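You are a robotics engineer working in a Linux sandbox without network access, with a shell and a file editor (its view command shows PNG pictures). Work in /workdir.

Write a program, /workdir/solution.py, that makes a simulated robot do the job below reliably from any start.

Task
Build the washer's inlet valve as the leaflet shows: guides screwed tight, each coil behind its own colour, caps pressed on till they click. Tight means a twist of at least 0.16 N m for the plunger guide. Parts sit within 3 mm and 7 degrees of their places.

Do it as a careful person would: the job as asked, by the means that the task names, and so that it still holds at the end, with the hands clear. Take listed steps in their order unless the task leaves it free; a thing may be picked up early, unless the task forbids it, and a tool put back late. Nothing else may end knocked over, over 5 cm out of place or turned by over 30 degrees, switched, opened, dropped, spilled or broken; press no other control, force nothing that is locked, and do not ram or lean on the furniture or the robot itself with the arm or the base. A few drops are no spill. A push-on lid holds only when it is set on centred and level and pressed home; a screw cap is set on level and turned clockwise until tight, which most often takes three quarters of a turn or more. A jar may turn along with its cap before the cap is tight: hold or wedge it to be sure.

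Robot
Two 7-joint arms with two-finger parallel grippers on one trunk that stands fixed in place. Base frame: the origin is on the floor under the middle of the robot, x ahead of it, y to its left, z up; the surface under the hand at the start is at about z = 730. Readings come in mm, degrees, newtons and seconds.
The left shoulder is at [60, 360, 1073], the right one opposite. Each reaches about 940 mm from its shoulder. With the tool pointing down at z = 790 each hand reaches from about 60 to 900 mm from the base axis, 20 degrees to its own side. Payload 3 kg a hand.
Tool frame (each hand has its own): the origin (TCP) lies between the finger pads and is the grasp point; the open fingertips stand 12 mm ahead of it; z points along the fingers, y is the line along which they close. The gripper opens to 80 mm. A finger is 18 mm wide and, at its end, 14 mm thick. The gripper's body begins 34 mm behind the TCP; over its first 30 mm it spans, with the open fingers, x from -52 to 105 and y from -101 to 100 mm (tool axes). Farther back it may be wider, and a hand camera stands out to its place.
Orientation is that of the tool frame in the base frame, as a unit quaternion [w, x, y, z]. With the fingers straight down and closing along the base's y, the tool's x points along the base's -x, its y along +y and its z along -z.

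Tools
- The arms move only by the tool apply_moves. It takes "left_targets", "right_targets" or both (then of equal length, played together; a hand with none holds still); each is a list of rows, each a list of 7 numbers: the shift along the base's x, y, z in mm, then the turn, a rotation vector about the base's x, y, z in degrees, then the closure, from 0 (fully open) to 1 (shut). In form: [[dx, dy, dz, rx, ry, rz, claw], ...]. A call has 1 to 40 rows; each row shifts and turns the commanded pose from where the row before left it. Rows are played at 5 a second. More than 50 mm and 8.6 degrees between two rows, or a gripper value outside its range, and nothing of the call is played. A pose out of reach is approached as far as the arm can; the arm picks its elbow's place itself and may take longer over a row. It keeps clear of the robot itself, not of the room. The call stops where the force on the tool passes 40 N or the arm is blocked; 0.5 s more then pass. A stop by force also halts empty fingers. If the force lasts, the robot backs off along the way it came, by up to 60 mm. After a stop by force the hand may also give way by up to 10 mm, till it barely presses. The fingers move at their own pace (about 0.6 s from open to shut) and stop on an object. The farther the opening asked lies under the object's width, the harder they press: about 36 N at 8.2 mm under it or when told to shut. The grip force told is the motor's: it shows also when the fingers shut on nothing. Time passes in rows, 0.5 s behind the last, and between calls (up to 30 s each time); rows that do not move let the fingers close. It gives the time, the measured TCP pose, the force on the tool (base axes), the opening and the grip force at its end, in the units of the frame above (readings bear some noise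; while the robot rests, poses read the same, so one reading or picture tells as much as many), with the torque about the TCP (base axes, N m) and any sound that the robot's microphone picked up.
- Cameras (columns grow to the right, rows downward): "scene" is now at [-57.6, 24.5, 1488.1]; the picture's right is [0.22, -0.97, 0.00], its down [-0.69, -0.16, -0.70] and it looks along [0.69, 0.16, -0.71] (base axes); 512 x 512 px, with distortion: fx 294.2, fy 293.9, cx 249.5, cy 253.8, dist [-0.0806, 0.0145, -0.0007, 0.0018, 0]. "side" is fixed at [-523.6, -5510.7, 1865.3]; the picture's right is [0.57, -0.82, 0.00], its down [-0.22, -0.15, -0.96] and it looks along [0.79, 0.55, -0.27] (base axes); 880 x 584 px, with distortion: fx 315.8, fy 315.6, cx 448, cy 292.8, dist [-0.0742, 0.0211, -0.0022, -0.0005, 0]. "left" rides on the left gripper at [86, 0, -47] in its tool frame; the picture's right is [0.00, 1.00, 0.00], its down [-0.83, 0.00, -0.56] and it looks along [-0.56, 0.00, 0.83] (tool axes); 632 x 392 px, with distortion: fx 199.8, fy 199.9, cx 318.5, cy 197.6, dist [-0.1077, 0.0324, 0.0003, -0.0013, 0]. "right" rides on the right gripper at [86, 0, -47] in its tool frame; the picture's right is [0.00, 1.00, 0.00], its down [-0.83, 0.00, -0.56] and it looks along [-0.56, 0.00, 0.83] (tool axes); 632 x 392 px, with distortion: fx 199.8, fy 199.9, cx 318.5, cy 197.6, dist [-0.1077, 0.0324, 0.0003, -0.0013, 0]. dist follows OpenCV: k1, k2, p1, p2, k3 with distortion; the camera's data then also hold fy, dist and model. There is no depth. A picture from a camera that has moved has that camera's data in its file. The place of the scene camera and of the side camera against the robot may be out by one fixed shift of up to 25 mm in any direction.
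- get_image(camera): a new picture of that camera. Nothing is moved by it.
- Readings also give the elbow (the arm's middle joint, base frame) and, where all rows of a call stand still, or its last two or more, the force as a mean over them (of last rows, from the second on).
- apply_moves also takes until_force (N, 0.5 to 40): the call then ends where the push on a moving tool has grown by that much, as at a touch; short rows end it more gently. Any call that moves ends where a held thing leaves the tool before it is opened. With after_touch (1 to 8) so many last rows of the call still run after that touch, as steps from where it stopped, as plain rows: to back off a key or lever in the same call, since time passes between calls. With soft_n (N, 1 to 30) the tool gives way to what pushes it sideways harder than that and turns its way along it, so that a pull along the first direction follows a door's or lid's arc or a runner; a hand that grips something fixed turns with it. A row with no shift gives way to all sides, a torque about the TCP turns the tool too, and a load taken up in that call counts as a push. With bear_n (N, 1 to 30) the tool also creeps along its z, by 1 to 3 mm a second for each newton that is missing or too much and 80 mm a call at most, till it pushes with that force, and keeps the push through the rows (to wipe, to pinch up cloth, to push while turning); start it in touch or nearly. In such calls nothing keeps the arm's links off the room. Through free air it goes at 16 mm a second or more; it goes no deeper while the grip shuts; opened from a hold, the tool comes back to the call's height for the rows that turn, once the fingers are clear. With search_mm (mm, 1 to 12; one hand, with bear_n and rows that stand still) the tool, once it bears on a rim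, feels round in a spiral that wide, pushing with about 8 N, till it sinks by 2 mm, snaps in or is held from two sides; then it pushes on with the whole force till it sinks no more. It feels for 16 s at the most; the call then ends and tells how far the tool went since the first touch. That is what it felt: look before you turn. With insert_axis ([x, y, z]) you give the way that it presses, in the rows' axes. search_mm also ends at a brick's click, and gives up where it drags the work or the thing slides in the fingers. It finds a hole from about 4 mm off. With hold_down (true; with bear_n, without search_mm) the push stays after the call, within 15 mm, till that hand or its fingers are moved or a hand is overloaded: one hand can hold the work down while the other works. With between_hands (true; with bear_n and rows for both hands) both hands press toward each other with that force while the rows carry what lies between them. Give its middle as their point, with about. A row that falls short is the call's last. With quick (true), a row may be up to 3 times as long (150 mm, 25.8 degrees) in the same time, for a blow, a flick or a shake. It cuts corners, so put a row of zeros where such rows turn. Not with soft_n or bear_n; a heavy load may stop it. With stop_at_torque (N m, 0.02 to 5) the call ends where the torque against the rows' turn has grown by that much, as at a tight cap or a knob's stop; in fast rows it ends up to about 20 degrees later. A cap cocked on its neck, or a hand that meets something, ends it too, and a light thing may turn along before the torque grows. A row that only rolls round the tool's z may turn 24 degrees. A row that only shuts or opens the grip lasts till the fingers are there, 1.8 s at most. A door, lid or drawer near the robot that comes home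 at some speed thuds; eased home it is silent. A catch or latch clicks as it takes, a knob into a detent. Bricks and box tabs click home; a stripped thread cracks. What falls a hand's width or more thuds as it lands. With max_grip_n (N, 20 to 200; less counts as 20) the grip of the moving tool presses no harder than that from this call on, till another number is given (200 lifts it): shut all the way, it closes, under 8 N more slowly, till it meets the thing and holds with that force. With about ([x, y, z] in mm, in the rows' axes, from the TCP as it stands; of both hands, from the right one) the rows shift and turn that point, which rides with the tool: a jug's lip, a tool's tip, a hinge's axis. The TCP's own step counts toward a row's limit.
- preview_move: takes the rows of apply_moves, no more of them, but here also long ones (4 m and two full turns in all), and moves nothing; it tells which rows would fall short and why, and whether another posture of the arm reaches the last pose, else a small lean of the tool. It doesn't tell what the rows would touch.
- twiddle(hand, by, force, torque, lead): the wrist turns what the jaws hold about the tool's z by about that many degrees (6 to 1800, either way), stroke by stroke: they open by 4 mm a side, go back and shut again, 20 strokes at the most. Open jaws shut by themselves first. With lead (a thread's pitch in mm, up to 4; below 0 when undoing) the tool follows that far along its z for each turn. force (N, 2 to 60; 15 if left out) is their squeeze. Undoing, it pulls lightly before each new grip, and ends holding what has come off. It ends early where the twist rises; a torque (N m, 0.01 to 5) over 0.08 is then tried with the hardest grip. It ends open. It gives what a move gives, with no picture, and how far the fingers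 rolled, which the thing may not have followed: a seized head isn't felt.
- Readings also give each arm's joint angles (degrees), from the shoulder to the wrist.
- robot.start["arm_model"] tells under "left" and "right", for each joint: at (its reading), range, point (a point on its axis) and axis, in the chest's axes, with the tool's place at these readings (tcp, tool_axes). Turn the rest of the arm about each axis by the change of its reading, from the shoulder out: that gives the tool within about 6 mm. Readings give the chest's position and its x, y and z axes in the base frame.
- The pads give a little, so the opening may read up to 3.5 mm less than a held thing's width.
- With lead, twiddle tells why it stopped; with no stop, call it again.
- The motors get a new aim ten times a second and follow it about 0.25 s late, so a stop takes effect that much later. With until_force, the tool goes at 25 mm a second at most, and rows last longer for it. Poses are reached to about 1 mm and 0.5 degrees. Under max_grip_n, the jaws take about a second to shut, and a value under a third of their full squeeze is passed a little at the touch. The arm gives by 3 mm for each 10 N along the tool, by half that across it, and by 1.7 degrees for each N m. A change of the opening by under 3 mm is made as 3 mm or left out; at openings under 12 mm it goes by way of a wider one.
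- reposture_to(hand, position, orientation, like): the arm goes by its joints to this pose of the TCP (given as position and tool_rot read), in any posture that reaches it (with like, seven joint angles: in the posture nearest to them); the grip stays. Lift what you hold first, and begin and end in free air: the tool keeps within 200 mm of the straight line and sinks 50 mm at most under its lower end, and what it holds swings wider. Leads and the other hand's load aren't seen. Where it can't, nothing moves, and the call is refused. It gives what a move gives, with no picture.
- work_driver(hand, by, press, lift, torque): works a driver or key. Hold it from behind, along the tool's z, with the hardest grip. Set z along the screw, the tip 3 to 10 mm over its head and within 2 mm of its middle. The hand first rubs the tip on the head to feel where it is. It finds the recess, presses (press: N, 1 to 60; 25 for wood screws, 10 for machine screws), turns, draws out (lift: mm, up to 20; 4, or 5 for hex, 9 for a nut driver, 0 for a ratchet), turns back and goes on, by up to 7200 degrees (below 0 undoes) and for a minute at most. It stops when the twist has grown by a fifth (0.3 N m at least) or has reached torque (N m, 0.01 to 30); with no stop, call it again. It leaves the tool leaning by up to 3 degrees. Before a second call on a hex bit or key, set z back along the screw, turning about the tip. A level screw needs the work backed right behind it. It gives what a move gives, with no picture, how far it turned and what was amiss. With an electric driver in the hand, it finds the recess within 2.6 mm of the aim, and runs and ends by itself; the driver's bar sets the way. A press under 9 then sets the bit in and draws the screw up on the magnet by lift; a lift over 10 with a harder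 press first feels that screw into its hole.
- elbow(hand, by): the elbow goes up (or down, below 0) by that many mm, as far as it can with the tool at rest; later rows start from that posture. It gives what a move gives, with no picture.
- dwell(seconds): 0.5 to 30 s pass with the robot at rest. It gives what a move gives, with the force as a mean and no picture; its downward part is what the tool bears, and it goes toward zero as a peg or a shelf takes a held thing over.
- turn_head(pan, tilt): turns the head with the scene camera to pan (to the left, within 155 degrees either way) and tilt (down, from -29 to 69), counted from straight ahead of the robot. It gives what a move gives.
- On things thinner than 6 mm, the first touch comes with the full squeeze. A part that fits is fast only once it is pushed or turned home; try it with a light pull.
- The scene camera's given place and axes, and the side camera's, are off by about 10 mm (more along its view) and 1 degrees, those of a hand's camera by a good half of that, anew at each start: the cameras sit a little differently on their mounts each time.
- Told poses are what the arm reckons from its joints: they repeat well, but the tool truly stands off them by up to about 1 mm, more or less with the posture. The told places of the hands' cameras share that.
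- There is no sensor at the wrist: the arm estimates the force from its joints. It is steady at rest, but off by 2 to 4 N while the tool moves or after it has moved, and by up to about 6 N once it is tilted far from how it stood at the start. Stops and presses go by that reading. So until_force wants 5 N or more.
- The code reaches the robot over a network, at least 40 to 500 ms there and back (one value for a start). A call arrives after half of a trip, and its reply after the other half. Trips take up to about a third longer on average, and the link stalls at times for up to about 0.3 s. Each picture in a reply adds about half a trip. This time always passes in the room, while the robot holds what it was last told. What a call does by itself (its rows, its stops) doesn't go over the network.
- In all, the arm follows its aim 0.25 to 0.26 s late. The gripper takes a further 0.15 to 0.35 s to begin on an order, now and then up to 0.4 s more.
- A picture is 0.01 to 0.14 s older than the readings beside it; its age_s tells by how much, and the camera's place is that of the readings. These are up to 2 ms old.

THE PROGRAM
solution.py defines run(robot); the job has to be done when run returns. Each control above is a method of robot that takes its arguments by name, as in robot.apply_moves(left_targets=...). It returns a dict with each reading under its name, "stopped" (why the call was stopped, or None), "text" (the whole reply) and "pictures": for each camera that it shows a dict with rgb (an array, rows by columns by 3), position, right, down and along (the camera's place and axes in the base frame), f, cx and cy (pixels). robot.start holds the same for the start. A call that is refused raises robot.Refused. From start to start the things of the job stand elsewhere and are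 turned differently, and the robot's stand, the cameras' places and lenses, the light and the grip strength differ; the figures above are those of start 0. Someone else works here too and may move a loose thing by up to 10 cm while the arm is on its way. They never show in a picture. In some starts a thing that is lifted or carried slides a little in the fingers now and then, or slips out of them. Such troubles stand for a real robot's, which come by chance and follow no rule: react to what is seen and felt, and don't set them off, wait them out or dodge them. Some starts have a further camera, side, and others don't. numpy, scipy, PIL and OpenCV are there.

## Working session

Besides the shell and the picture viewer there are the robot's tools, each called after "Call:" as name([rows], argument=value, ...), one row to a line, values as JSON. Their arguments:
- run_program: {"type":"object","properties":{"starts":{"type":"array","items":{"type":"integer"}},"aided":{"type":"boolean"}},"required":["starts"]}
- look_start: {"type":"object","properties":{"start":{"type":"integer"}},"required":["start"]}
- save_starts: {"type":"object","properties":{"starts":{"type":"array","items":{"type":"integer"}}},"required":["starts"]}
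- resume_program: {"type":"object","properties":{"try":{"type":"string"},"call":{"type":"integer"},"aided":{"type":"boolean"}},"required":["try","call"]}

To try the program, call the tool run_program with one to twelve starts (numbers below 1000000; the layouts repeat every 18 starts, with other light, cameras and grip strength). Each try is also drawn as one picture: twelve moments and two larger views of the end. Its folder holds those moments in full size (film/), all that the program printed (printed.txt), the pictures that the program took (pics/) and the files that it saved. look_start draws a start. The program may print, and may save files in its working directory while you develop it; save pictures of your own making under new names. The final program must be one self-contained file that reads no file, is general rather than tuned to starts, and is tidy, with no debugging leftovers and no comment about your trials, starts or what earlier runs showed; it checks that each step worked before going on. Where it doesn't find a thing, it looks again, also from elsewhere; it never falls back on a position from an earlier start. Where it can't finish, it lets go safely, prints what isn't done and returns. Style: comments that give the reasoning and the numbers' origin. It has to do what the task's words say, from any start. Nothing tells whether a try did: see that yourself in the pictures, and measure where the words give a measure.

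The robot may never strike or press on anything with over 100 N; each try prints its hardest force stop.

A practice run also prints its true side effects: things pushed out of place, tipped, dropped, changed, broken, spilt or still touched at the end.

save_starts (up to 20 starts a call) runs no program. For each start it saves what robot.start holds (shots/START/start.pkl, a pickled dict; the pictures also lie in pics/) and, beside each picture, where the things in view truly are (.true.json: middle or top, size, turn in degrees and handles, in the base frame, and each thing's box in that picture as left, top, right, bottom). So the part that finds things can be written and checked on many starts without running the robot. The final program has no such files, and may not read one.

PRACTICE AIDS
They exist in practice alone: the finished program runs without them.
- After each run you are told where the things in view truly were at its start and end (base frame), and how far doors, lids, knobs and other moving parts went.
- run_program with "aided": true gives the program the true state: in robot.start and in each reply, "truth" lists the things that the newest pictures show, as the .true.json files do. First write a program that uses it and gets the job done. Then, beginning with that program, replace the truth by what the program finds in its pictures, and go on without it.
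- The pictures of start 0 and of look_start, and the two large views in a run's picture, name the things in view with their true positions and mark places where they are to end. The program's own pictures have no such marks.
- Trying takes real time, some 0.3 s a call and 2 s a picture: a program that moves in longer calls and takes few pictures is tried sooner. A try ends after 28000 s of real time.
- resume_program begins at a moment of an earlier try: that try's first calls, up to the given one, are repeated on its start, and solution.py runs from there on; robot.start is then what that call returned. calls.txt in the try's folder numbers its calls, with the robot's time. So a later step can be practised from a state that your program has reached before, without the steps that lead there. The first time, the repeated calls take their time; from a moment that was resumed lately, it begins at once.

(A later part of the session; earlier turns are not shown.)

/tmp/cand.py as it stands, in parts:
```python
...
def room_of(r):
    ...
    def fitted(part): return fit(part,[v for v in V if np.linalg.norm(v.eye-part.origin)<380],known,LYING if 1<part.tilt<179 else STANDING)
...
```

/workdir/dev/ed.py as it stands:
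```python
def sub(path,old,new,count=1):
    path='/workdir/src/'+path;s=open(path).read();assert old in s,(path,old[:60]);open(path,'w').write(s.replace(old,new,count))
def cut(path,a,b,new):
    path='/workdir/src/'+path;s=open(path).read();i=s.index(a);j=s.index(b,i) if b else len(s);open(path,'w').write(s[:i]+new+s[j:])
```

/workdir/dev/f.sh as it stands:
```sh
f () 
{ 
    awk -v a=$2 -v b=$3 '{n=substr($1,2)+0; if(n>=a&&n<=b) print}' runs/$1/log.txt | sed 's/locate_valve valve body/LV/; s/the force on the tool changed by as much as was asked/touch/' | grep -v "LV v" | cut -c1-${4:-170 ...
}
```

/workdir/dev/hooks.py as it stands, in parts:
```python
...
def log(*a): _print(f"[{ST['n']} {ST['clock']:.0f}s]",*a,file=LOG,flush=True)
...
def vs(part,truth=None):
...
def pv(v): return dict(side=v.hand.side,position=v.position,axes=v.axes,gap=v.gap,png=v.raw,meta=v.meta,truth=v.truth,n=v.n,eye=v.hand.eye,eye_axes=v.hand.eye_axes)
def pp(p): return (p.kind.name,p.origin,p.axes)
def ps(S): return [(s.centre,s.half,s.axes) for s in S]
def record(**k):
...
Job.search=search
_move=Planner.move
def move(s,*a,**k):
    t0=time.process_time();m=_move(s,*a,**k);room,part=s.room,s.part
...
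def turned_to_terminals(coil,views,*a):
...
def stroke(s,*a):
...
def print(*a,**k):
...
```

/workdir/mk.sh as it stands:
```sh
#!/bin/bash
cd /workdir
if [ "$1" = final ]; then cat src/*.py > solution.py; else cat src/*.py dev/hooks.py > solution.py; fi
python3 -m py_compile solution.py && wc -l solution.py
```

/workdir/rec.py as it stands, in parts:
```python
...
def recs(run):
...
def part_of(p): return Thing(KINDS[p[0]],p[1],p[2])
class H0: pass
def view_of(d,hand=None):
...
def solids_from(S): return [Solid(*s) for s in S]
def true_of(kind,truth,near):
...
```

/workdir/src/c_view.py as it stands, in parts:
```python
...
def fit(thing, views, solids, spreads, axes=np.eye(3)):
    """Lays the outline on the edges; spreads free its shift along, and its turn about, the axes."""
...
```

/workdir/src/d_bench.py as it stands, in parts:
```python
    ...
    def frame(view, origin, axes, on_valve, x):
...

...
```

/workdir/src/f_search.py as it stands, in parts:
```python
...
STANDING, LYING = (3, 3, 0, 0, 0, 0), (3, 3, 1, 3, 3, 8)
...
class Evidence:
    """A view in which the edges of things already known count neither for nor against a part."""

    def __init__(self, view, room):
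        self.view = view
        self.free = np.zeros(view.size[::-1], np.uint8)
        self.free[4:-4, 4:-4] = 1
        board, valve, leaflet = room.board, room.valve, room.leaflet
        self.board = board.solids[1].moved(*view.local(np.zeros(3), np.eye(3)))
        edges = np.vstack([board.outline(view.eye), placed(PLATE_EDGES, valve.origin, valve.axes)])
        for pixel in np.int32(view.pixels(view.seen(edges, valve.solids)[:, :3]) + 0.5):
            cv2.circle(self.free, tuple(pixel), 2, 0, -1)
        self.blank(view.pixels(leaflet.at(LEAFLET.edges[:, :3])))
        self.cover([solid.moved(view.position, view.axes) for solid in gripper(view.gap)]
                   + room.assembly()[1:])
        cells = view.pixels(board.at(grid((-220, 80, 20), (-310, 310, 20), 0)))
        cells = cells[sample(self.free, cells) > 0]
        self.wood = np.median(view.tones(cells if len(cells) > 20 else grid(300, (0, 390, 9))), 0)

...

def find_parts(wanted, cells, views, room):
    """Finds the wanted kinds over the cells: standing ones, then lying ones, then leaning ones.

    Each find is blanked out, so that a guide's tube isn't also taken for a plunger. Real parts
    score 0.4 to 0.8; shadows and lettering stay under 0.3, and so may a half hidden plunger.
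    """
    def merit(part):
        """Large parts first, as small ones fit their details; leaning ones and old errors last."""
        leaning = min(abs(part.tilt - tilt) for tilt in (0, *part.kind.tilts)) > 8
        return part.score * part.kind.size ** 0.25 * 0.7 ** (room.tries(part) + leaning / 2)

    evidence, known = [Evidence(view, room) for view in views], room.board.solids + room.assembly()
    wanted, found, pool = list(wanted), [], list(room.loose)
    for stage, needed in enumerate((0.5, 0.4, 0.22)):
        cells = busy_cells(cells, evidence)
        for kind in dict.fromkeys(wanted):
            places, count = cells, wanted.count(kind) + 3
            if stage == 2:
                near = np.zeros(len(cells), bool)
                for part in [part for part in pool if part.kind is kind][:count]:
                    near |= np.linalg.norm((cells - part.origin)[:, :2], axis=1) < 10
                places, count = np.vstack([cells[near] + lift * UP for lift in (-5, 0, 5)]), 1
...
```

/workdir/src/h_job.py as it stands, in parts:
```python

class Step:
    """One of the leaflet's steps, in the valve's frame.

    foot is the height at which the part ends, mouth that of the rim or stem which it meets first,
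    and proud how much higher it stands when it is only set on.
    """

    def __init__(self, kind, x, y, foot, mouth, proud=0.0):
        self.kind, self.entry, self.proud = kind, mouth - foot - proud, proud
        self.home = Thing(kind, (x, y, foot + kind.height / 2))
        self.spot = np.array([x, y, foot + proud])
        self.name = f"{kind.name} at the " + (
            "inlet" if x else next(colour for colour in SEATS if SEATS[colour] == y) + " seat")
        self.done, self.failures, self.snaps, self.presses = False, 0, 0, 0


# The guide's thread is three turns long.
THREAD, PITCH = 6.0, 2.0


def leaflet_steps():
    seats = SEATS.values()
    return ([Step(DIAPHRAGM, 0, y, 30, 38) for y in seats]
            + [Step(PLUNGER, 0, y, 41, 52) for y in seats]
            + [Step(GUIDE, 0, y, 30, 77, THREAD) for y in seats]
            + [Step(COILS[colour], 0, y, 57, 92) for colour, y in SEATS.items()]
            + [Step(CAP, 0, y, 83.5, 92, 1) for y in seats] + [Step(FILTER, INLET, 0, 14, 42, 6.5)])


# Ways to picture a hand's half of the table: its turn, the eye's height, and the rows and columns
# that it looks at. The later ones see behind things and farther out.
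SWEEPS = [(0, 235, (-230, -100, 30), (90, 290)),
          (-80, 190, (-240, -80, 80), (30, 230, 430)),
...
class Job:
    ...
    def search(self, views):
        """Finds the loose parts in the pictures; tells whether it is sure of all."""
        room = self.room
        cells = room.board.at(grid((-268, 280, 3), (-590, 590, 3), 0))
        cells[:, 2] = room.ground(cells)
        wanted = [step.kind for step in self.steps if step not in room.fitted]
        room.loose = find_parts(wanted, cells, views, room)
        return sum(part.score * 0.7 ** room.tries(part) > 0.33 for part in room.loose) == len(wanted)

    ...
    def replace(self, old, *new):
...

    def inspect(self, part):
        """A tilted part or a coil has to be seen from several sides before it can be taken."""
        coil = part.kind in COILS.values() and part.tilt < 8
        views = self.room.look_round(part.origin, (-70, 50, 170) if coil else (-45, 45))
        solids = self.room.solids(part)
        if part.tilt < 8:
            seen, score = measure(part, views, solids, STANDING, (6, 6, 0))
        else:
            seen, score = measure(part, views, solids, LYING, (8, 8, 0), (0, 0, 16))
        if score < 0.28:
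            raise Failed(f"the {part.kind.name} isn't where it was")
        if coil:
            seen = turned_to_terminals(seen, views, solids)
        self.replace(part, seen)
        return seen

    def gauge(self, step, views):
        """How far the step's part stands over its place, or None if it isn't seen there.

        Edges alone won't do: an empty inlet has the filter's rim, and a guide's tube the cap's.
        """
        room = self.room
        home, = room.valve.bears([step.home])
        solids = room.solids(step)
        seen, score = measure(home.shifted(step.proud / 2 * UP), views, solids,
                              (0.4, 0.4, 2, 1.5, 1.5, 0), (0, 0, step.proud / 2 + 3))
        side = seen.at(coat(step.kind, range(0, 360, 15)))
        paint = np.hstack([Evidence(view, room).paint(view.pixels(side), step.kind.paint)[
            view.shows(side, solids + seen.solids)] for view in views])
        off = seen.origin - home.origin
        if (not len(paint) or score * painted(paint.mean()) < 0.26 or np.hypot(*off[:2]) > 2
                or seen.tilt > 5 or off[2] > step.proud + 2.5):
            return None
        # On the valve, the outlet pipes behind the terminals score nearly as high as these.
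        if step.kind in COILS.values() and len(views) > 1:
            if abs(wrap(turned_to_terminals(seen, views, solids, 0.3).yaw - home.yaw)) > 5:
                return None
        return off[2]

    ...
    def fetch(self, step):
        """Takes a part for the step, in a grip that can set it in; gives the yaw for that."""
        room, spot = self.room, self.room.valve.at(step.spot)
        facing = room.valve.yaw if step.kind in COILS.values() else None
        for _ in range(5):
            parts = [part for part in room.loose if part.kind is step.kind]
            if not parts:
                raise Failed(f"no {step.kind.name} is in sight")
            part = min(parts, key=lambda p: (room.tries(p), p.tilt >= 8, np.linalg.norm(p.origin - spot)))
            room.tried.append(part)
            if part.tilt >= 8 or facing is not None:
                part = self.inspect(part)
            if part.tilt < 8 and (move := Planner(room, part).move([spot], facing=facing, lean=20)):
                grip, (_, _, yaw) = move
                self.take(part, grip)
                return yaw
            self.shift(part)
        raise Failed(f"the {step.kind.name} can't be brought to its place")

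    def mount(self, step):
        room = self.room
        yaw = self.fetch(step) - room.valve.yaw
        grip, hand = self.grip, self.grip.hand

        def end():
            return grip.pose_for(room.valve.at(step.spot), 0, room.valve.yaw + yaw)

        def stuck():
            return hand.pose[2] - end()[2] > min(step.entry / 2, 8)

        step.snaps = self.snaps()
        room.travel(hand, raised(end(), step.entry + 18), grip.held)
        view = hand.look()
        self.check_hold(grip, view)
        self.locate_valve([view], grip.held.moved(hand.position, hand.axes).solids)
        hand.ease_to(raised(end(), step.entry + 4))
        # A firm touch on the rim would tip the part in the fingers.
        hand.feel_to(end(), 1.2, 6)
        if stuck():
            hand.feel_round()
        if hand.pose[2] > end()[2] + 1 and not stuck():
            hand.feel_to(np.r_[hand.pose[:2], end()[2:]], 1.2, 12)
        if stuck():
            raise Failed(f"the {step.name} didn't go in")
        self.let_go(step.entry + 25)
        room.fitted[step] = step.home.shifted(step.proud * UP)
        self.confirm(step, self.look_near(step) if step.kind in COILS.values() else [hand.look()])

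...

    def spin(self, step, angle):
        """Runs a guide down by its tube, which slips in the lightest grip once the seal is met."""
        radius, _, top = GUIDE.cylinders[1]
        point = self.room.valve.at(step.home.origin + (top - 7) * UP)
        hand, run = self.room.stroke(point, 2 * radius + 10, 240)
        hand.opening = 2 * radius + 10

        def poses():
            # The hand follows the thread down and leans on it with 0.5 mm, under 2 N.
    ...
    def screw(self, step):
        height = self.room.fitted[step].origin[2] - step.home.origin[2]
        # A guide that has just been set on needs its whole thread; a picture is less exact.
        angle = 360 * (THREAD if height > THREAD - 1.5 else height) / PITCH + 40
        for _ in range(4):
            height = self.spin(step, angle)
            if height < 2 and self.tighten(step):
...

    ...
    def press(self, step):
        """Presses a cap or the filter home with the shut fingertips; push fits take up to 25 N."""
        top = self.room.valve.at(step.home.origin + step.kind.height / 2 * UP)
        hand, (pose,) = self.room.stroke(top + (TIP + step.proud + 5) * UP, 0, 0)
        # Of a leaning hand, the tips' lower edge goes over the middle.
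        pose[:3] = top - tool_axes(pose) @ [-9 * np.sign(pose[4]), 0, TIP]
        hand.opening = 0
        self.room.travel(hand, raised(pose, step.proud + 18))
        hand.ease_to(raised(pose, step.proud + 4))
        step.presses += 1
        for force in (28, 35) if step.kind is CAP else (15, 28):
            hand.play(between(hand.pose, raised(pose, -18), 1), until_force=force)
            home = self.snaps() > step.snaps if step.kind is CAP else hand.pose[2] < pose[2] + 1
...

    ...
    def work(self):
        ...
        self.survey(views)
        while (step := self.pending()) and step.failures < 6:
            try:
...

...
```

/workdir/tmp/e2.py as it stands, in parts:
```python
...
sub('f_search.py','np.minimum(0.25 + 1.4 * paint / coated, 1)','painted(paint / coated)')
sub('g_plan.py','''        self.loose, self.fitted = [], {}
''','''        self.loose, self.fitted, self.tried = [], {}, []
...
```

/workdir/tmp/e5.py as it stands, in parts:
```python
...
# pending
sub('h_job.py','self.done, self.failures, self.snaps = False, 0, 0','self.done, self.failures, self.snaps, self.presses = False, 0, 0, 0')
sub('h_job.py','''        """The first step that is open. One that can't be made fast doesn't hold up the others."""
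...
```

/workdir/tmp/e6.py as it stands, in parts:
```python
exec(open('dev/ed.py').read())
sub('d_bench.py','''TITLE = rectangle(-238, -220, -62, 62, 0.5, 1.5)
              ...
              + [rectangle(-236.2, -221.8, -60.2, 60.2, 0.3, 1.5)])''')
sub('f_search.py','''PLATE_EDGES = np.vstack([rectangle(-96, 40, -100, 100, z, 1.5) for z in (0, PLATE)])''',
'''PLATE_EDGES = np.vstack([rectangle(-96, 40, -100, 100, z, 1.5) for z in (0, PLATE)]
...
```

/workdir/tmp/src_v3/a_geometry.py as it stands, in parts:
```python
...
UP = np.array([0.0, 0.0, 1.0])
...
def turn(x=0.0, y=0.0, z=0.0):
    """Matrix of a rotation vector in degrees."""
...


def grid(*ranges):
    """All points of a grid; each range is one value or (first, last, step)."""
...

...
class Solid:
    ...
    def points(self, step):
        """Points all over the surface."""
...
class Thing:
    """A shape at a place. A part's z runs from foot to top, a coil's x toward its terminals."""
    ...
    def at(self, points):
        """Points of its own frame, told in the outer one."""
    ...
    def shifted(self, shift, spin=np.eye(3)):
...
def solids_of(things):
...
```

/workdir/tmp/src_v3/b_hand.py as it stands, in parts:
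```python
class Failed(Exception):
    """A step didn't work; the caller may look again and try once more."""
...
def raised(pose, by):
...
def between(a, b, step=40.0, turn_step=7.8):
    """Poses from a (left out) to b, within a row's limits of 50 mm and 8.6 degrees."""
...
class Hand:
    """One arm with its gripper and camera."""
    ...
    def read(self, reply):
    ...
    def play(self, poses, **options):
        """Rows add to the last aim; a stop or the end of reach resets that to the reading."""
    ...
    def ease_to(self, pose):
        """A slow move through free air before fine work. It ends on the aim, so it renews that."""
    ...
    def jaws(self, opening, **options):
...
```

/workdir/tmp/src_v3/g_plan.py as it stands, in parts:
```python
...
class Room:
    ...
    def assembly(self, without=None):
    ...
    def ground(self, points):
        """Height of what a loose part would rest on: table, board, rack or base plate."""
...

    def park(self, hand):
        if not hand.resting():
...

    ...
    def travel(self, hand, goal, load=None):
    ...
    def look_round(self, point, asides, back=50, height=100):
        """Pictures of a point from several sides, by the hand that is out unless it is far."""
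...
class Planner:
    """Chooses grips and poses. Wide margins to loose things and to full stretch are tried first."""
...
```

```bash
cd /workdir; grep -E "STUCK|STOP|lifted" runs/029_start73/printed.txt | cut -c1-110 | paste - - | head -40
```

```text
25 STUCK 20 rel -1.2 lv 5 gaps 35.6 35.6 49.7 21.9 dt 1.8 off 7.0	   lifted 12
26 STUCK 200 rel 6.6 lv 5 gaps 35.6 35.6 49.7 22.2 dt 2.1 off 6.9	   lifted 8
27 STUCK 20 rel -14.7 lv 5 gaps 35.6 35.6 49.7 22.0 dt 2.5 off 6.9	   lifted 3
   STOP stopped in row 6 (right hand): the force on the tool passed its limit at 40 N (the readings are from [	28 STUCK 200 rel 2.1 lv 6 gaps 35.6 35.6 49.7 22.3 dt 2.0 off 7.2
   lifted 12	29 STUCK 20 rel 1.0 lv 5 gaps 35.6 35.6 49.7 21.6 dt 1.9 off 7.0
   lifted 12	30 STUCK 200 rel 7.9 lv 9 gaps 35.6 35.6 49.7 22.3 dt 1.8 off 7.3
   lifted 16	31 STUCK 20 rel 6.3 lv 9 gaps 36.0 36.0 50.0 21.4 dt 1.8 off 6.7
   lifted 19	32 STUCK 200 rel 2.6 lv 5 gaps 36.0 36.0 49.0 22.2 dt 1.7 off 6.6
   lifted 19	33 STUCK 20 rel 1.6 lv 9 gaps 36.0 36.0 49.0 21.9 dt 1.8 off 6.7
   lifted 23	34 STUCK 200 rel 13.4 lv 6 gaps 35.3 35.3 49.3 21.8 dt 1.6 off -6.7
   lifted 23	35 STUCK 20 rel 3.6 lv 6 gaps 35.6 35.6 49.7 22.2 dt 1.8 off -7.3
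   lifted 23	36 STUCK 200 rel -1.4 lv 5 gaps 35.6 35.6 49.7 22.1 dt 1.8 off -7.2
   lifted 22	37 STUCK 20 rel 1.5 lv 5 gaps 35.6 35.6 49.7 21.8 dt 1.8 off 7.1
   lifted 13	38 STUCK 200 rel -15.1 lv 9 gaps 35.6 35.6 49.7 22.1 dt 1.6 off 7.0
   lifted 17	39 STUCK 20 rel -13.2 lv 5 gaps 36.0 36.0 49.0 21.8 dt 1.9 off 6.2
   lifted 16	40 STUCK 200 rel -1.6 lv 5 gaps 36.0 36.0 49.0 22.3 dt 1.7 off 6.6
   lifted 14	41 STUCK 20 rel -0.1 lv 5 gaps 36.0 36.0 49.0 22.1 dt 1.9 off 5.9
   lifted 13	42 STUCK 200 rel 5.4 lv 6 gaps 36.0 36.0 49.0 21.9 dt 1.6 off 6.1
   lifted 14	43 STUCK 20 rel -16.0 lv 6 gaps 36.0 36.0 49.0 22.2 dt 1.7 off 6.7
   lifted 14	44 STUCK 200 rel 0.5 lv 9 gaps 36.0 36.0 49.0 22.0 dt 1.8 off 6.3
   lifted 17	45 STUCK 20 rel -0.5 lv 5 gaps 35.3 35.3 49.3 22.3 dt 1.8 off -7.0
   lifted 16	46 STUCK 200 rel -6.7 lv 9 gaps 35.6 35.6 49.7 22.0 dt 1.8 off -7.4
   lifted 20	47 STUCK 20 rel -16.3 lv 5 gaps 35.6 35.6 49.7 22.1 dt 1.8 off -7.1
   lifted 19	48 STUCK 200 rel 1.8 lv 5 gaps 35.6 35.6 49.7 22.5 dt 1.7 off -6.6
   lifted 0	49 STUCK 20 rel -1.2 lv 5 gaps 35.3 35.3 35.6 22.3 dt 6.2 off 0.1
   lifted 13	50 STUCK 200 rel 4.8 lv 6 gaps 35.6 35.6 49.7 22.7 dt 1.9 off -7.6
   lifted 14	51 STUCK 20 rel 14.7 lv 6 gaps 35.6 35.6 49.7 21.7 dt 4.2 off 7.0
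   lifted 15	52 STUCK 200 rel -0.8 lv 9 gaps 35.6 35.6 49.7 21.9 dt 1.8 off 6.9
   lifted 18	53 STUCK 20 rel 0.4 lv 9 gaps 36.0 36.0 49.0 21.8 dt 1.8 off 6.0
   lifted 21	54 STUCK 200 rel 12.5 lv 9 gaps 36.0 36.0 49.0 21.8 dt 1.8 off 6.3
   lifted 24	55 STUCK 20 rel -15.5 lv 9 gaps 35.6 35.6 49.7 21.6 dt 1.7 off -2.6
   lifted 0	60 STUCK 200 rel 2.9 lv 5 gaps 35.6 35.6 49.7 22.1 dt 1.8 off -7.4
   lifted 13	
```

```bash
cd /workdir
cat > tmp/e7.py <<'EOF'
exec(open('dev/ed.py').read())
cut('h_job.py','class Step:','# Ways to picture','''class Step:
    """One of the leaflet's steps, in the valve's frame.

    The heights are those of the part's foot: at home, where the hand takes it, where its seat
    guides it so that it may be let go, and where it meets the seat's rim or stem.
    """

    def __init__(self, kind, x, y, home, set_on, guided, mouth):
        self.kind, self.home = kind, Thing(kind, (x, y, home + kind.height / 2))
        self.spot, self.slack, self.entry = np.array([x, y, set_on]), guided - set_on, mouth - set_on
        # How far it may stand over its home until it is made fast; the filter is a snug fit.
        self.proud = (guided if kind is FILTER else set_on) - home
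        self.name = f"{kind.name} at the " + (
            "inlet" if x else next(colour for colour in SEATS if SEATS[colour] == y) + " seat")
        self.done, self.failures, self.snaps, self.presses = False, 0, 0, 0


# The guide's thread is three turns long.
THREAD, PITCH = 6.0, 2.0


def leaflet_steps():
    seats = SEATS.values()
    return ([Step(DIAPHRAGM, 0, y, 30, 30, 34, 38) for y in seats]
            + [Step(PLUNGER, 0, y, 41, 41, 46.5, 52) for y in seats]
            + [Step(GUIDE, 0, y, 30, 30 + THREAD, 44, 77) for y in seats]
            + [Step(COILS[colour], 0, y, 57, 57, 84, 92) for colour, y in SEATS.items()]
            + [Step(CAP, 0, y, 83.5, 84.5, 88.3, 92) for y in seats]
            + [Step(FILTER, INLET, 0, 14, 19, 33, 42)])


''')
sub('h_job.py','return hand.pose[2] - end()[2] > min(step.entry / 2, 8)','return hand.pose[2] - end()[2] > step.slack')
sub('h_job.py','''        room.fitted[step] = step.home.shifted(step.proud * UP)
''','''        room.fitted[step] = step.home.shifted(step.proud * UP)
''')
# gauge: scan in steps of 1 mm also for the filter
sub('h_job.py','''        top = self.room.valve.at(step.home.origin + step.kind.height / 2 * UP)
        hand, (pose,) = self.room.stroke(top + (TIP + step.proud + 5) * UP, 0, 0)
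''','''        top, proud = self.room.valve.at(step.home.origin + step.kind.height / 2 * UP), self.proud(step)
        hand, (pose,) = self.room.stroke(top + (TIP + proud + 5) * UP, 0, 0)
''')
sub('h_job.py','''        self.room.travel(hand, raised(pose, step.proud + 18))
        hand.ease_to(raised(pose, step.proud + 4))
''','''        self.room.travel(hand, raised(pose, proud + 18))
        hand.ease_to(raised(pose, proud + 4))
''')
sub('h_job.py','hand.play(between(hand.pose, raised(pose, -18), 1), until_force=force)','hand.play(between(hand.pose, raised(pose, -18), 1)[:40], until_force=force)')
sub('h_job.py','''        height = self.room.fitted[step].origin[2] - step.home.origin[2]
''','''        height = self.proud(step)
''')
sub('h_job.py','''    def spin(self, step, angle):''','''    def proud(self, step):
        return self.room.fitted[step].origin[2] - step.home.origin[2]

    def spin(self, step, angle):''')
# local search
cut('h_job.py','    def inspect(self, part):','    def gauge(','''    def inspect(self, part):
        """Finds a part anew from near by: a lying one may roll, and a coil has to face one way."""
        room = self.room
        views = room.look_round(part.origin, (-70, 50, 170) if part.kind in COILS.values() else (-45, 45))
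        cells = room.on_ground(part.origin + grid((-48, 48, 3), (-48, 48, 3), 0))
        others, solids = [other for other in room.loose if other is not part], room.solids(part)
        found = find_parts([part.kind], cells, views, room, others)
        if not found or found[0].score < 0.3:
            raise Failed(f"the {part.kind.name} isn't where it was")
        seen = fit(found[0], views, solids, STANDING if found[0].tilt < 8 else LYING)
        if part.kind in COILS.values() and seen.tilt < 8:
            seen = turned_to_terminals(seen, views, solids)
        self.replace(part, seen)
        return seen

''')
sub('h_job.py','''        cells = room.board.at(grid((-268, 280, 3), (-590, 590, 3), 0))
        cells[:, 2] = room.ground(cells)
''','''        cells = room.on_ground(room.board.at(grid((-268, 280, 3), (-590, 590, 3), 0)))
''')
sub('h_job.py','''        for _ in range(5):
            parts =''','''        for shifts in range(5):
            parts =''')
sub('h_job.py','''            room.tried.append(part)
            if part.tilt >= 8 or facing is not None:
                part = self.inspect(part)
''','''            try:
                if shifts or part.tilt >= 8 or facing is not None:
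                    part = self.inspect(part)
            finally:
                room.tried.append(part)
''')
sub('g_plan.py','''    def park(self, hand):''','''    def on_ground(self, points):
        return np.c_[points[:, :2], self.ground(points)]

    def park(self, hand):''')
sub('f_search.py','def find_parts(wanted, cells, views, room):','def find_parts(wanted, cells, views, room, others=()):')
sub('f_search.py','''    evidence, known = [Evidence(view, room) for view in views], room.board.solids + room.assembly()
    wanted, found, pool = list(wanted), [], list(room.loose)
''','''    evidence, known = [Evidence(view, room, others) for view in views], room.board.solids + room.assembly()
    wanted, found, pool = list(wanted), [], [part for part in room.loose if part not in others]
''')
sub('f_search.py','def __init__(self, view, room):','def __init__(self, view, room, others=()):')
sub('f_search.py','+ room.assembly()[1:])','+ room.assembly()[1:] + solids_of(others))')
sub('h_job.py','step.failures < 6','step.failures < 7')
EOF
python3 tmp/e7.py && ./mk.sh && grep -n "def inspect" -A3 dev/hooks.py; grep -n "Evidence(" src/*.py
```

```text
1813 solution.py
src/f_search.py:153:    evidence, known = [Evidence(view, room, others) for view in views], room.board.solids + room.assembly()
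src/h_job.py:146:        paint = np.hstack([Evidence(view, room).paint(view.pixels(side), step.kind.paint)[
```

```bash
cd /workdir && export PYTHONPATH=$PYTHONPATH:tmp && cat > tmp/e8.py <<'EOF'
exec(open('dev/ed.py').read())
sub('h_job.py','''            try:
                if shifts or part.tilt >= 8 or facing is not None:
                    part = self.inspect(part)
            finally:
                room.tried.append(part)
''','''            if shifts or part.tilt >= 8 or facing is not None:
                part = self.inspect(part)
            room.tried.append(part)
''')
sub('h_job.py','''        if not found or found[0].score < 0.3:
''','''        if not found or found[0].score < 0.3:
            room.tried.append(part)
''')
EOF
python3 tmp/e8.py && ./mk.sh && cat > tmp/insp.py <<'EOF'
from rec import *
from cand import room_of
for run in sys.argv[1:]:
    last=None
    for r in recs(run):
        if r['what']=='search': last=r
        if r['what']!='inspect': continue
        room=room_of(last);room.fitted={};V=[view_of(d) for d in r['views']];part=part_of(r['part']);S=solids_from(r['solids'])
        o=H0();o.solids=S[len(BOARD.solids)+len(VALVE.solids):-1];room.loose=[part];t=time.time()
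        cells=room.on_ground(part.origin+grid((-48,48,3),(-48,48,3),0))
        F=find_parts([part.kind],cells,V,room,[o]);tr=true_of(part.kind,[t for v in V for t in v.truth],part.origin)
        if not F: print(run,r['n'],part.kind.name,'NONE',(tr[0]-part.origin).round(0));continue
        s=fit(F[0],V,S,STANDING if F[0].tilt<8 else LYING);e=s.origin-tr[0];dt=abs(s.tilt-tr[1]);dt=min(dt,abs(180-s.tilt-tr[1])) if part.kind.reversible else dt
        print(run[4:],r['n'],part.kind.name[:6],f'{F[0].score:.2f} e{np.linalg.norm(e):.1f} t{s.tilt:.0f}/{tr[1]} moved {np.linalg.norm(tr[0]-part.origin):.0f}','BAD' if np.linalg.norm(e)>2.5 or dt>4 else '',flush=True)
EOF
(python3 tmp/insp.py 024_start72 024_start74 024_start76 023_start57 023_start65 023_start71 > tmp/o1 2>&1 & python3 tmp/insp.py 024_start73 024_start80 023_start55 023_start56 023_start59 023_start61 023_start67 > tmp/o2 2>&1; wait); cat tmp/o1 tmp/o2 | paste - - | column -t -s$'\t'
```

```text
1812 solution.pybash: column: command not found
```

```bash
cd /workdir && cat tmp/o1 tmp/o2 | sed 's/start//' | paste - - 
```

```text
72 119 plunge 0.48 e1.2 t90/90 moved 1 	72 205 guide 0.55 e1.7 t90/90 moved 33 
72 248 guide 0.54 e1.5 t90/90 moved 2 	72 320 guide 0.44 e1.5 t90/90 moved 1 
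72 392 red co 0.61 e0.6 t0/0 moved 1 	72 418 blue c 0.65 e0.4 t0/0 moved 1 
72 443 yellow 0.68 e1.0 t0/0 moved 1 	74 71 diaphr 0.32 e0.5 t106/103 moved 1 
74 90 diaphr 0.42 e1.6 t98/103 moved 5 BAD	74 275 guide 0.41 e1.5 t90/90 moved 33 
74 317 guide 0.66 e1.6 t90/90 moved 1 	74 435 red co 0.68 e0.4 t0/0 moved 1 
74 464 blue c 0.70 e0.5 t0/0 moved 1 	74 492 yellow 0.66 e0.5 t0/0 moved 1 
74 587 filter 0.53 e0.7 t88/90 moved 1 	76 71 diaphr 0.53 e1.4 t34/41 moved 0 BAD
76 256 guide 0.46 e0.3 t109/109 moved 38 	76 298 guide 0.45 e0.5 t109/109 moved 1 
76 316 guide 0.53 e0.7 t107/108 moved 10 	76 335 guide 0.49 e1.4 t90/90 moved 9 
76 408 red co 0.63 e0.4 t0/0 moved 0 	76 474 red co 0.66 e0.4 t0/0 moved 0 
76 501 blue c 0.63 e0.4 t0/0 moved 1 	76 527 yellow 0.67 e0.5 t0/0 moved 0 
76 622 filter 0.56 e0.9 t88/90 moved 1 	57 269 plunge 0.30 e228.9 t88/0 moved 189 BAD
57 405 plunge 0.30 e15.1 t61/90 moved 13 BAD	57 494 plunge 0.41 e215.9 t24/0 moved 215 BAD
57 625 plunge 0.26 e4.2 t88/90 moved 4 BAD	57 755 plunge 0.24 e2.4 t88/90 moved 3 
023_57 798 plunger NONE [-50. -91.  55.]	65 205 diaphr 0.39 e0.8 t104/103 moved 1 
65 224 diaphr 0.41 e1.2 t101/103 moved 2 	71 323 red co 0.58 e1.1 t0/0 moved 1 
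71 378 red co 0.61 e0.9 t0/0 moved 1 	73 356 red co 0.56 e1.1 t0/0 moved 1 
024_73 376 red coil NONE [ 22. -29.  37.]	73 420 red co 0.46 e0.9 t0/0 moved 1 
73 448 blue c 0.67 e1.0 t0/0 moved 1 	73 476 yellow 0.63 e1.0 t0/0 moved 1 
80 151 plunge 0.49 e0.6 t92/90 moved 2 	80 170 plunge 0.50 e2.6 t91/90 moved 1 BAD
80 324 guide 0.61 e1.3 t90/90 moved 1 	80 379 guide 0.48 e1.5 t109/109 moved 1 
80 398 guide 0.58 e1.0 t108/109 moved 11 	80 517 red co 0.65 e0.7 t0/0 moved 1 
80 544 blue c 0.73 e0.8 t0/0 moved 1 	80 572 yellow 0.66 e0.5 t0/0 moved 1 
023_55 295 plunger NONE [-1. -0. -7.]	55 428 plunge 0.26 e235.8 t57/90 moved 237 BAD
55 555 plunge 0.22 e11.1 t58/90 moved 2 BAD	023_55 811 plunger NONE [  5.   8. -18.]
56 71 diaphr 0.39 e1.1 t106/103 moved 0 	56 90 diaphr 0.37 e2.2 t108/103 moved 10 BAD
59 321 guide 0.42 e0.7 t90/90 moved 3 	59 394 red co 0.65 e0.6 t0/0 moved 1 
59 450 red co 0.63 e0.5 t0/0 moved 0 	67 239 guide 0.50 e1.4 t90/90 moved 1 
67 258 guide 0.61 e1.3 t90/90 moved 11 	67 379 guide 0.48 e1.2 t109/109 moved 2 
67 398 guide 0.58 e1.5 t89/90 moved 2 	67 471 guide 0.51 e1.5 t107/108 moved 1 
67 490 guide 0.51 e1.3 t89/90 moved 1 	67 557 red co 0.69 e0.4 t0/0 moved 0 
```

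```bash
cd /workdir && python3 - <<'EOF'
exec(open('dev/ed.py').read())
sub('h_job.py','if not found or found[0].score < 0.3:','if not found:')
EOF
. dev/f.sh; f 024_start73 440 505 150 | grep -E "plan"; awk '$1>=484 && $1<=496' runs/024_start73/moves.txt | cut -c1-110
```

```text
[451 1159s] plan blue coil [-158.8 -187.5   13. ] 0s left [-52.   0.] -> [-0.1  0. ] lv 10 c 15.5 skew 0 play 14
[478 1231s] plan yellow coil [  -4.8 -180.3   13. ] 0s right [  0. -12.] -> [ -0.1 -12. ] lv 16 c 9.5 skew 0 play 14
[498 1284s] plan cap [ -78.8 -174.1    6.5] 1s left [-60.  -6.] -> [-45.  -6.] lv 6 c 11.0 skew 0 play 14
484 1247.7 r 8 {'until_force': 10} [785.7, -100.3, 768.5] 49.0 [0.7, -0.8, -0.3] [0.02, 0.16, -0.07] [0.7, 63.
485 1249.6 r 3 {} [785.6, -100.4, 768.5] 35.6 [0.7, -0.8, -0.3] [0.01, 0.17, -0.08] [0.7, 63.5, 27.0, 73.3, -4
486 1252.7 r 11 {} [790.9, 14.5, 878.4] 35.6 [-0.5, -1.1, -2.5] [-0.07, -0.06, -0.04] [12.6, 64.5, 30.0, 53.6,
488 1255.1 r 5 {'until_force': 10} [791.7, 15.3, 864.8] 35.6 [1.2, -2.1, -1.0] [0.16, 0.32, 0.01] [13.2, 66.1,
489 1262.8 r 34 {'until_force': 6} [791.2, 15.6, 825.6] 35.6 [0.5, -2.2, -0.8] [0.15, 0.26, 0.04] [14.1, 69.8,
490 1264.4 r 3 {} [790.8, 15.6, 825.6] 49.7 [0.5, -1.7, -0.5] [0.13, 0.26, 0.04] [14.0, 69.6, 28.1, 51.3, -38.
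491 1265.8 r 3 {} [790.5, 15.5, 884.9] 49.7 [0.0, -2.1, 0.7] [0.02, 0.17, -0.03] [12.0, 64.5, 31.8, 53.2, -39.
492 1270.2 r 17 {} [743.1, 15.9, 859.8] 49.7 [-0.8, -1.0, -1.6] [0.06, 0.02, -0.08] [5.6, 67.8, 45.2, 56.3, -4
494 1275.6 r 20 {} [751.3, 0.5, 851.4] 49.7 [-1.4, -0.6, -0.6] [0.03, 0.06, 0.02] [0.9, 72.3, 54.4, 55.9, -54.
496 1284.1 r 33 {} [559.4, -570.0, 949.6] 49.7 [2.0, -0.1, -0.9] [-0.01, 0.25, -0.05] [-66.4, 11.3, 44.0, 127.
```

```bash
cd /workdir && cat src/a_geometry.py src/b_hand.py src/c_view.py - > solution.py <<'EOF'

def run(robot):
    import pickle
    s0=dict(robot.start)
    if 'arm_model' not in s0: robot.start['arm_model']={'right':dict(point=[[60,-360,0]],range=[[-209,119]]*7)}
    h=Hand(robot,'right');rng=np.random.default_rng(1)
    def where():
        A=robot.get_image(camera='right')['truth'];T=[x for x in A if 'yellow' in x['name'] and 'coil' in x['name']][0];B=[x for x in A if 'valve body' in x['name']]
        return np.array(T['centre'])-2.5*turn(z=T['yaw'])[:,1],T['yaw']+90,B and (B[0]['centre'],B[0]['yaw'])
    def play(*stops,step=3,ts=4):
        P=[h.pose]
        for s in stops: P+=between(P[-1],s,step,ts)
        o=h.play(P[1:40]+[P[-1]])
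        if o['stopped']: print('   STOP',o['stopped'][:100],o['right_force'],h.gap)
    p=h.pose.copy();h.opening=0;c0,_,_=where();off=p[:3]-c0;events=0
    for i in range(110):
        h.jaws(49.4);g=h.gap;low=h.pose.copy();play(raised(low,12),step=4);c,yaw,B=where()
        if c[2]>813:
            events+=1;print(i,'CLING gap',g,h.gap,c,yaw,B)
            for name,stops in (('press',[raised(low,-4),low]),('rock8',[low+[0,0,0,0,-8],low+[0,0,0,0,4],low]),('rock16',[low+[0,0,0,0,-16],low+[0,0,0,0,6],low]),('wide',[]),('rock24',[low+[0,0,0,0,-24],low])):
                play(low,step=2)
                if name=='wide': h.jaws(60);h.jaws(49.4)
                else: play(*stops,step=1.5)
                play(raised(low,12),step=4);c,yaw,B=where();print('  ',name,h.gap,c,yaw,B)
                if c[2]<813: break
            if c[2]>813 or events>4: break
        q=np.r_[c+off-[0,0,rng.choice([0,6,10,10])],yaw+rng.normal(0,1.5),p[4]];play(q);h.jaws(0);play(raised(q,12),raised(q,12),q,step=4)
    print('cycles',i,where())
EOF
python3 -m py_compile solution.py
```

```text
(no output)
```

Call:
resume_program(try="024_start73", call=489, aided=true)

```text
start 73: the program ran to its end; ended at 2416 s after 662 calls; force stops 0; side effects: valve coil yellow is still touched; picture: runs/030_start73/film.png
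truly, at the start (base frame, mm): diaphragm middle [529.0, 283.0, 741.0], turned -36.0 degrees; plunger middle [888.0, 361.0, 758.0], turned 54.0 degrees; red coil middle [783.0, -185.0, 753.0], turned -90.0 degrees; diaphragm middle [749.0, 333.0, 751.0], turned -96.0 degrees; plunger middle [722.0, 233.0, 758.0], turned -109.0 degrees; blue coil middle [633.0, -109.0, 753.0], turned -142.0 degrees; diaphragm middle [861.0, 268.0, 751.0], turned 82.0 degrees; plunger middle [554.0, 24.0, 758.0], turned 173.0 degrees; yellow coil middle [788.0, -100.0, 753.0], turned -90.0 degrees; inlet filter middle [578.0, 80.0, 762.0], turned 133.0 degrees; plunger guide middle [790.0, 250.0, 771.0], turned -90.0 degrees; coil cap middle [712.0, -94.0, 746.0], turned 76.0 degrees; plunger guide middle [805.0, 330.0, 771.0], turned -90.0 degrees; coil cap middle [695.0, -142.0, 746.0], turned -90.0 degrees; plunger guide middle [690.0, 365.0, 771.0], turned -90.0 degrees; coil cap middle [712.0, -184.0, 746.0], turned 76.0 degrees
truly, at the end (base frame, mm): red coil middle [794.0, 113.0, 810.0], turned -95.0 degrees; blue coil middle [791.0, 49.0, 810.0], turned -92.0 degrees; yellow coil middle [789.0, -15.0, 810.0], turned -82.0 degrees; inlet filter middle [578.0, 79.0, 762.0], turned 133.0 degrees; plunger guide middle [792.0, 113.0, 801.0], turned -93.0 degrees; coil cap middle [712.0, -95.0, 746.0], turned 76.0 degrees; plunger guide middle [789.0, 49.0, 801.0], turned -108.0 degrees; coil cap middle [695.0, -143.0, 746.0], turned -90.0 degrees; plunger guide middle [786.0, -15.0, 801.0], turned -107.0 degrees; coil cap middle [712.0, -185.0, 746.0], turned 76.0 degrees; valve body middle [763.0, 50.0, 761.0], turned -93.0 degrees; valve kit board middle [721.0, 79.0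, 741.0], turned -90.0 degrees; leaflet middle [1034.0, 66.0, 863.0], turned -94.0 degrees
cycles 109 (array([786.52432983, -15.34793275, 810.        ]), 8.0, ([763.0, 50.0, 761.0], -93.0))
```

```bash
cd /workdir && python3 - <<'EOF'
p='/workdir/dev/hooks.py';s=open(p).read()
s=s.replace("_move=Planner.move\n","""_inspect=Job.inspect
def inspect(s,part):
    V=[];lr=s.room.look_round
    s.room.look_round=lambda *a:V.extend(lr(*a)) or V
    try:
        out=_inspect(s,part);T=[t for v in V for t in v.truth]
        log('  inspect',part.kind.name,f'moved {out.origin-part.origin}',vs(out,T));return out
    finally:
        del s.room.look_round
        record(what='inspect',part=pp(part),views=[pv(v) for v in V],solids=ps(s.room.solids()),n=ST['n'])
Job.inspect=inspect
_move=Planner.move
""",1);open(p,'w').write(s)
EOF
./mk.sh
```

```text
1823 solution.py
```

Call:
run_program(starts=[81,82,86,87,78], aided=true)

```text
start 81: the program ran to its end; ended at 1594 s after 606 calls; force stops 0; side effects: none; picture: runs/031_start81/film.png
truly, at the start (base frame, mm): diaphragm middle [709.0, 82.0, 751.0], turned -124.0 degrees; plunger middle [478.0, -61.0, 758.0], turned -51.0 degrees; red coil middle [632.0, -335.0, 753.0], turned -90.0 degrees; diaphragm middle [454.0, 233.0, 751.0], turned 82.0 degrees; plunger middle [685.0, 241.0, 758.0], turned -172.0 degrees; blue coil middle [462.0, -240.0, 753.0], turned -90.0 degrees; diaphragm middle [726.0, 163.0, 751.0], turned 120.0 degrees; plunger middle [760.0, -21.0, 735.0], turned -92.0 degrees; yellow coil middle [637.0, -250.0, 753.0], turned -90.0 degrees; inlet filter middle [454.0, -429.0, 740.0], turned 6.0 degrees; plunger guide middle [640.0, 100.0, 771.0], turned -90.0 degrees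; coil cap middle [545.0, -230.0, 746.0], turned -90.0 degrees; plunger guide middle [631.0, 166.0, 760.0], turned 125.0 degrees; coil cap middle [545.0, -292.0, 746.0], turned -90.0 degrees; plunger guide middle [540.0, 215.0, 771.0], turned -90.0 degrees; coil cap middle [535.0, -358.0, 746.0], turned -157.0 degrees
truly, at the end (base frame, mm): red coil middle [642.0, -5.0, 810.0], turned -91.0 degrees; blue coil middle [643.0, -69.0, 810.0], turned -90.0 degrees; yellow coil middle [643.0, -133.0, 810.0], turned -90.0 degrees; inlet filter middle [582.0, -69.0, 776.0], turned 26.0 degrees; plunger guide middle [640.0, -5.0, 801.0], turned -89.0 degrees; coil cap middle [640.0, -5.0, 830.0], turned -74.0 degrees; plunger guide middle [640.0, -133.0, 801.0], turned 31.0 degrees; coil cap middle [640.0, -69.0, 830.0], turned -90.0 degrees; plunger guide middle [640.0, -69.0, 801.0], turned -106.0 degrees; coil cap middle [640.0, -133.0, 830.0], turned -141.0 degrees
The valve is built.

start 82: the program ran to its end; ended at 1404 s after 598 calls; force stops 0; side effects: none; picture: runs/031_start82/film.png
truly, at the start (base frame, mm): diaphragm middle [553.0, 146.0, 751.0], turned 139.0 degrees; plunger middle [470.0, 7.0, 758.0], turned 129.0 degrees; red coil middle [683.0, -185.0, 753.0], turned -90.0 degrees; diaphragm middle [758.0, 401.0, 751.0], turned -8.0 degrees; plunger middle [644.0, 424.0, 748.0], turned 57.0 degrees; blue coil middle [491.0, -93.0, 753.0], turned 83.0 degrees; diaphragm middle [543.0, 88.0, 751.0], turned 135.0 degrees; plunger middle [816.0, 7.0, 735.0], turned 58.0 degrees; yellow coil middle [688.0, -100.0, 753.0], turned -90.0 degrees; inlet filter middle [693.0, -228.0, 762.0], turned -99.0 degrees; plunger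 guide middle [690.0, 250.0, 771.0], turned -90.0 degrees; coil cap middle [591.0, -66.0, 746.0], turned -104.0 degrees; plunger guide middle [705.0, 330.0, 771.0], turned -90.0 degrees; coil cap middle [595.0, -142.0, 746.0], turned -90.0 degrees; plunger guide middle [590.0, 365.0, 771.0], turned -90.0 degrees; coil cap middle [595.0, -204.0, 746.0], turned -90.0 degrees
truly, at the end (base frame, mm): diaphragm middle [690.0, 144.0, 781.0], turned 141.0 degrees; plunger middle [690.0, 144.0, 799.0], turned 144.0 degrees; red coil middle [693.0, 145.0, 810.0], turned -89.0 degrees; diaphragm middle [691.0, 16.0, 781.0], turned -26.0 degrees; plunger middle [691.0, 80.0, 799.0], turned 42.0 degrees; blue coil middle [694.0, 81.0, 810.0], turned -89.0 degrees; diaphragm middle [691.0, 80.0, 781.0], turned 135.0 degrees; plunger middle [691.0, 16.0, 799.0], turned 102.0 degrees; yellow coil middle [693.0, 16.0, 810.0], turned -90.0 degrees; inlet filter middle [633.0, 80.0, 776.0], turned -98.0 degrees; plunger guide middle [690.0, 144.0, 801.0], turned -91.0 degrees; coil cap middle [690.0, 144.0, 830.0], turned -104.0 degrees; plunger guide middle [691.0, 80.0, 801.0], turned -98.0 degrees; coil cap middle [691.0, 80.0, 830.0], turned -74.0 degrees; plunger guide middle [691.0, 16.0, 801.0], turned -105.0 degrees; coil cap middle [691.0, 16.0, 830.0], turned -75.0 degrees
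The valve is built.

start 86: the program ran to its end; ended at 1135 s after 514 calls; force stops 0; side effects: none; picture: runs/031_start86/film.png
truly, at the start (base frame, mm): diaphragm middle [527.0, 45.0, 751.0], turned -47.0 degrees; plunger middle [521.0, -149.0, 758.0], turned 1.0 degrees; red coil middle [732.0, -285.0, 753.0], turned -90.0 degrees; diaphragm middle [625.0, 322.0, 745.0], turned -27.0 degrees; plunger middle [564.0, 36.0, 758.0], turned 3.0 degrees; blue coil middle [562.0, -190.0, 753.0], turned -90.0 degrees; diaphragm middle [540.0, -41.0, 751.0], turned 42.0 degrees; plunger middle [495.0, 248.0, 748.0], turned -142.0 degrees; yellow coil middle [737.0, -200.0, 753.0], turned -90.0 degrees; inlet filter middle [616.0, -105.0, 762.0], turned -120.0 degrees; plunger guide middle [740.0, 150.0, 771.0], turned -90.0 degrees; coil cap middle [631.0, -201.0, 746.0], turned 103.0 degrees; plunger guide middle [734.0, 226.0, 760.0], turned 138.0 degrees; coil cap middle [645.0, -242.0, 746.0], turned -90.0 degrees; plunger guide middle [640.0, 265.0, 771.0], turned -90.0 degrees; coil cap middle [645.0, -304.0, 746.0], turned -90.0 degrees
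truly, at the end (base frame, mm): red coil middle [744.0, 44.0, 810.0], turned -91.0 degrees; diaphragm middle [741.0, -84.0, 781.0], turned -32.0 degrees; blue coil middle [744.0, -21.0, 810.0], turned -91.0 degrees; yellow coil middle [743.0, -85.0, 810.0], turned -90.0 degrees; inlet filter middle [684.0, -20.0, 776.0], turned -135.0 degrees; plunger guide middle [742.0, 43.0, 801.0], turned -91.0 degrees; coil cap middle [742.0, 43.0, 830.0], turned 88.0 degrees; plunger guide middle [741.0, -85.0, 801.0], turned 52.0 degrees; coil cap middle [742.0, -21.0, 830.0], turned -89.0 degrees; plunger guide middle [742.0, -21.0, 801.0], turned -91.0 degrees; coil cap middle [741.0, -85.0, 830.0], turned -75.0 degrees
The valve is built.

start 87: the program ran to its end; ended at 2673 s after 936 calls; force stops 0; side effects: none; picture: runs/031_start87/film.png
truly, at the start (base frame, mm): diaphragm middle [472.0, 42.0, 751.0], turned -79.0 degrees; plunger middle [682.0, 284.0, 758.0], turned 107.0 degrees; red coil middle [682.0, -285.0, 753.0], turned -90.0 degrees; diaphragm middle [528.0, -51.0, 751.0], turned -90.0 degrees; plunger middle [505.0, 10.0, 758.0], turned 104.0 degrees; blue coil middle [512.0, -190.0, 753.0], turned -90.0 degrees; diaphragm middle [475.0, 339.0, 741.0], turned 165.0 degrees; plunger middle [560.0, -94.0, 758.0], turned 16.0 degrees; yellow coil middle [687.0, -200.0, 753.0], turned -90.0 degrees; inlet filter middle [765.0, -159.0, 762.0], turned -88.0 degrees; plunger guide middle [690.0, 150.0, 771.0], turned -90.0 degrees; coil cap middle [595.0, -180.0, 746.0], turned -90.0 degrees; plunger guide middle [705.0, 230.0, 771.0], turned -90.0 degrees; coil cap middle [595.0, -242.0, 746.0], turned -90.0 degrees;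 plunger guide middle [571.0, 250.0, 760.0], turned -179.0 degrees; coil cap middle [595.0, -323.0, 746.0], turned -118.0 degrees
truly, at the end (base frame, mm): diaphragm middle [691.0, -20.0, 781.0], turned -80.0 degrees; plunger middle [682.0, 284.0, 758.0], turned 107.0 degrees; red coil middle [682.0, -285.0, 753.0], turned -90.0 degrees; diaphragm middle [691.0, 44.0, 781.0], turned -75.0 degrees; plunger middle [505.0, 10.0, 758.0], turned 104.0 degrees; blue coil middle [512.0, -190.0, 753.0], turned -90.0 degrees; diaphragm middle [474.0, 292.0, 750.0], turned 153.0 degrees; plunger middle [560.0, -94.0, 758.0], turned 16.0 degrees; yellow coil middle [687.0, -200.0, 753.0], turned -90.0 degrees; inlet filter middle [765.0, -159.0, 762.0], turned -88.0 degrees; plunger guide middle [690.0, 150.0, 771.0], turned -90.0 degrees; coil cap middle [595.0, -180.0, 746.0], turned -90.0 degrees; plunger guide middle [741.0, 269.0, 771.0], turned -87.0 degrees; coil cap middle [595.0, -242.0, 746.0], turned -90.0 degrees; plunger guide middle [572.0, 215.0, 760.0], turned -89.0 degrees; coil cap middle [595.0, -323.0, 746.0], turned -118.0 degrees
diaphragm at the yellow seat: the diaphragm can't be brought to its place
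diaphragm at the yellow seat: the diaphragm isn't where it was
diaphragm at the yellow seat: the jaws didn't close on the diaphragm
diaphragm at the yellow seat: the diaphragm isn't where it was
diaphragm at the yellow seat: the diaphragm is out of reach
diaphragm at the yellow seat: the diaphragm isn't where it was
diaphragm at the yellow seat: the diaphragm isn't where it was
Not done: diaphragm at the yellow seat, plunger at the red seat, plunger at the blue seat, plunger at the yellow seat, guide at the red seat, guide at the blue seat, guide at the yellow seat, red coil at the red seat, blue coil at the blue seat, yellow coil at the yellow seat, cap at the red seat, cap at the blue seat, cap at the yellow seat, filter at the inlet

start 78: the program ran to its end; ended at 1151 s after 493 calls; force stops 0; side effects: none; picture: runs/031_start78/film.png
truly, at the start (base frame, mm): diaphragm middle [622.0, 74.0, 751.0], turned -77.0 degrees; plunger middle [639.0, 183.0, 758.0], turned -149.0 degrees; red coil middle [783.0, -135.0, 753.0], turned -90.0 degrees; diaphragm middle [537.0, 134.0, 741.0], turned -99.0 degrees; plunger middle [634.0, 111.0, 758.0], turned 8.0 degrees; blue coil middle [642.0, -58.0, 753.0], turned -134.0 degrees; diaphragm middle [656.0, 474.0, 741.0], turned 97.0 degrees; plunger middle [626.0, 405.0, 758.0], turned -122.0 degrees; yellow coil middle [788.0, -50.0, 753.0], turned -90.0 degrees; inlet filter middle [839.0, -136.0, 762.0], turned -74.0 degrees; plunger guide middle [790.0, 300.0, 771.0], turned -90.0 degrees; coil cap middle [695.0, -30.0, 746.0], turned -90.0 degrees; plunger guide middle [805.0, 380.0, 771.0], turned -90.0 degrees; coil cap middle [695.0, -92.0, 746.0], turned -90.0 degrees; plunger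 guide middle [690.0, 415.0, 771.0], turned -90.0 degrees; coil cap middle [695.0, -154.0, 746.0], turned -90.0 degrees
truly, at the end (base frame, mm): red coil middle [792.0, 194.0, 810.0], turned -91.0 degrees; blue coil middle [792.0, 130.0, 810.0], turned -89.0 degrees; yellow coil middle [792.0, 67.0, 810.0], turned -91.0 degrees; inlet filter middle [732.0, 130.0, 776.0], turned -60.0 degrees; plunger guide middle [790.0, 195.0, 801.0], turned -90.0 degrees; coil cap middle [790.0, 195.0, 830.0], turned -74.0 degrees; plunger guide middle [790.0, 131.0, 801.0], turned -98.0 degrees; coil cap middle [790.0, 131.0, 830.0], turned -89.0 degrees; plunger guide middle [790.0, 67.0, 801.0], turned -98.0 degrees; coil cap middle [790.0, 67.0, 830.0], turned -74.0 degrees
The valve is built.
```

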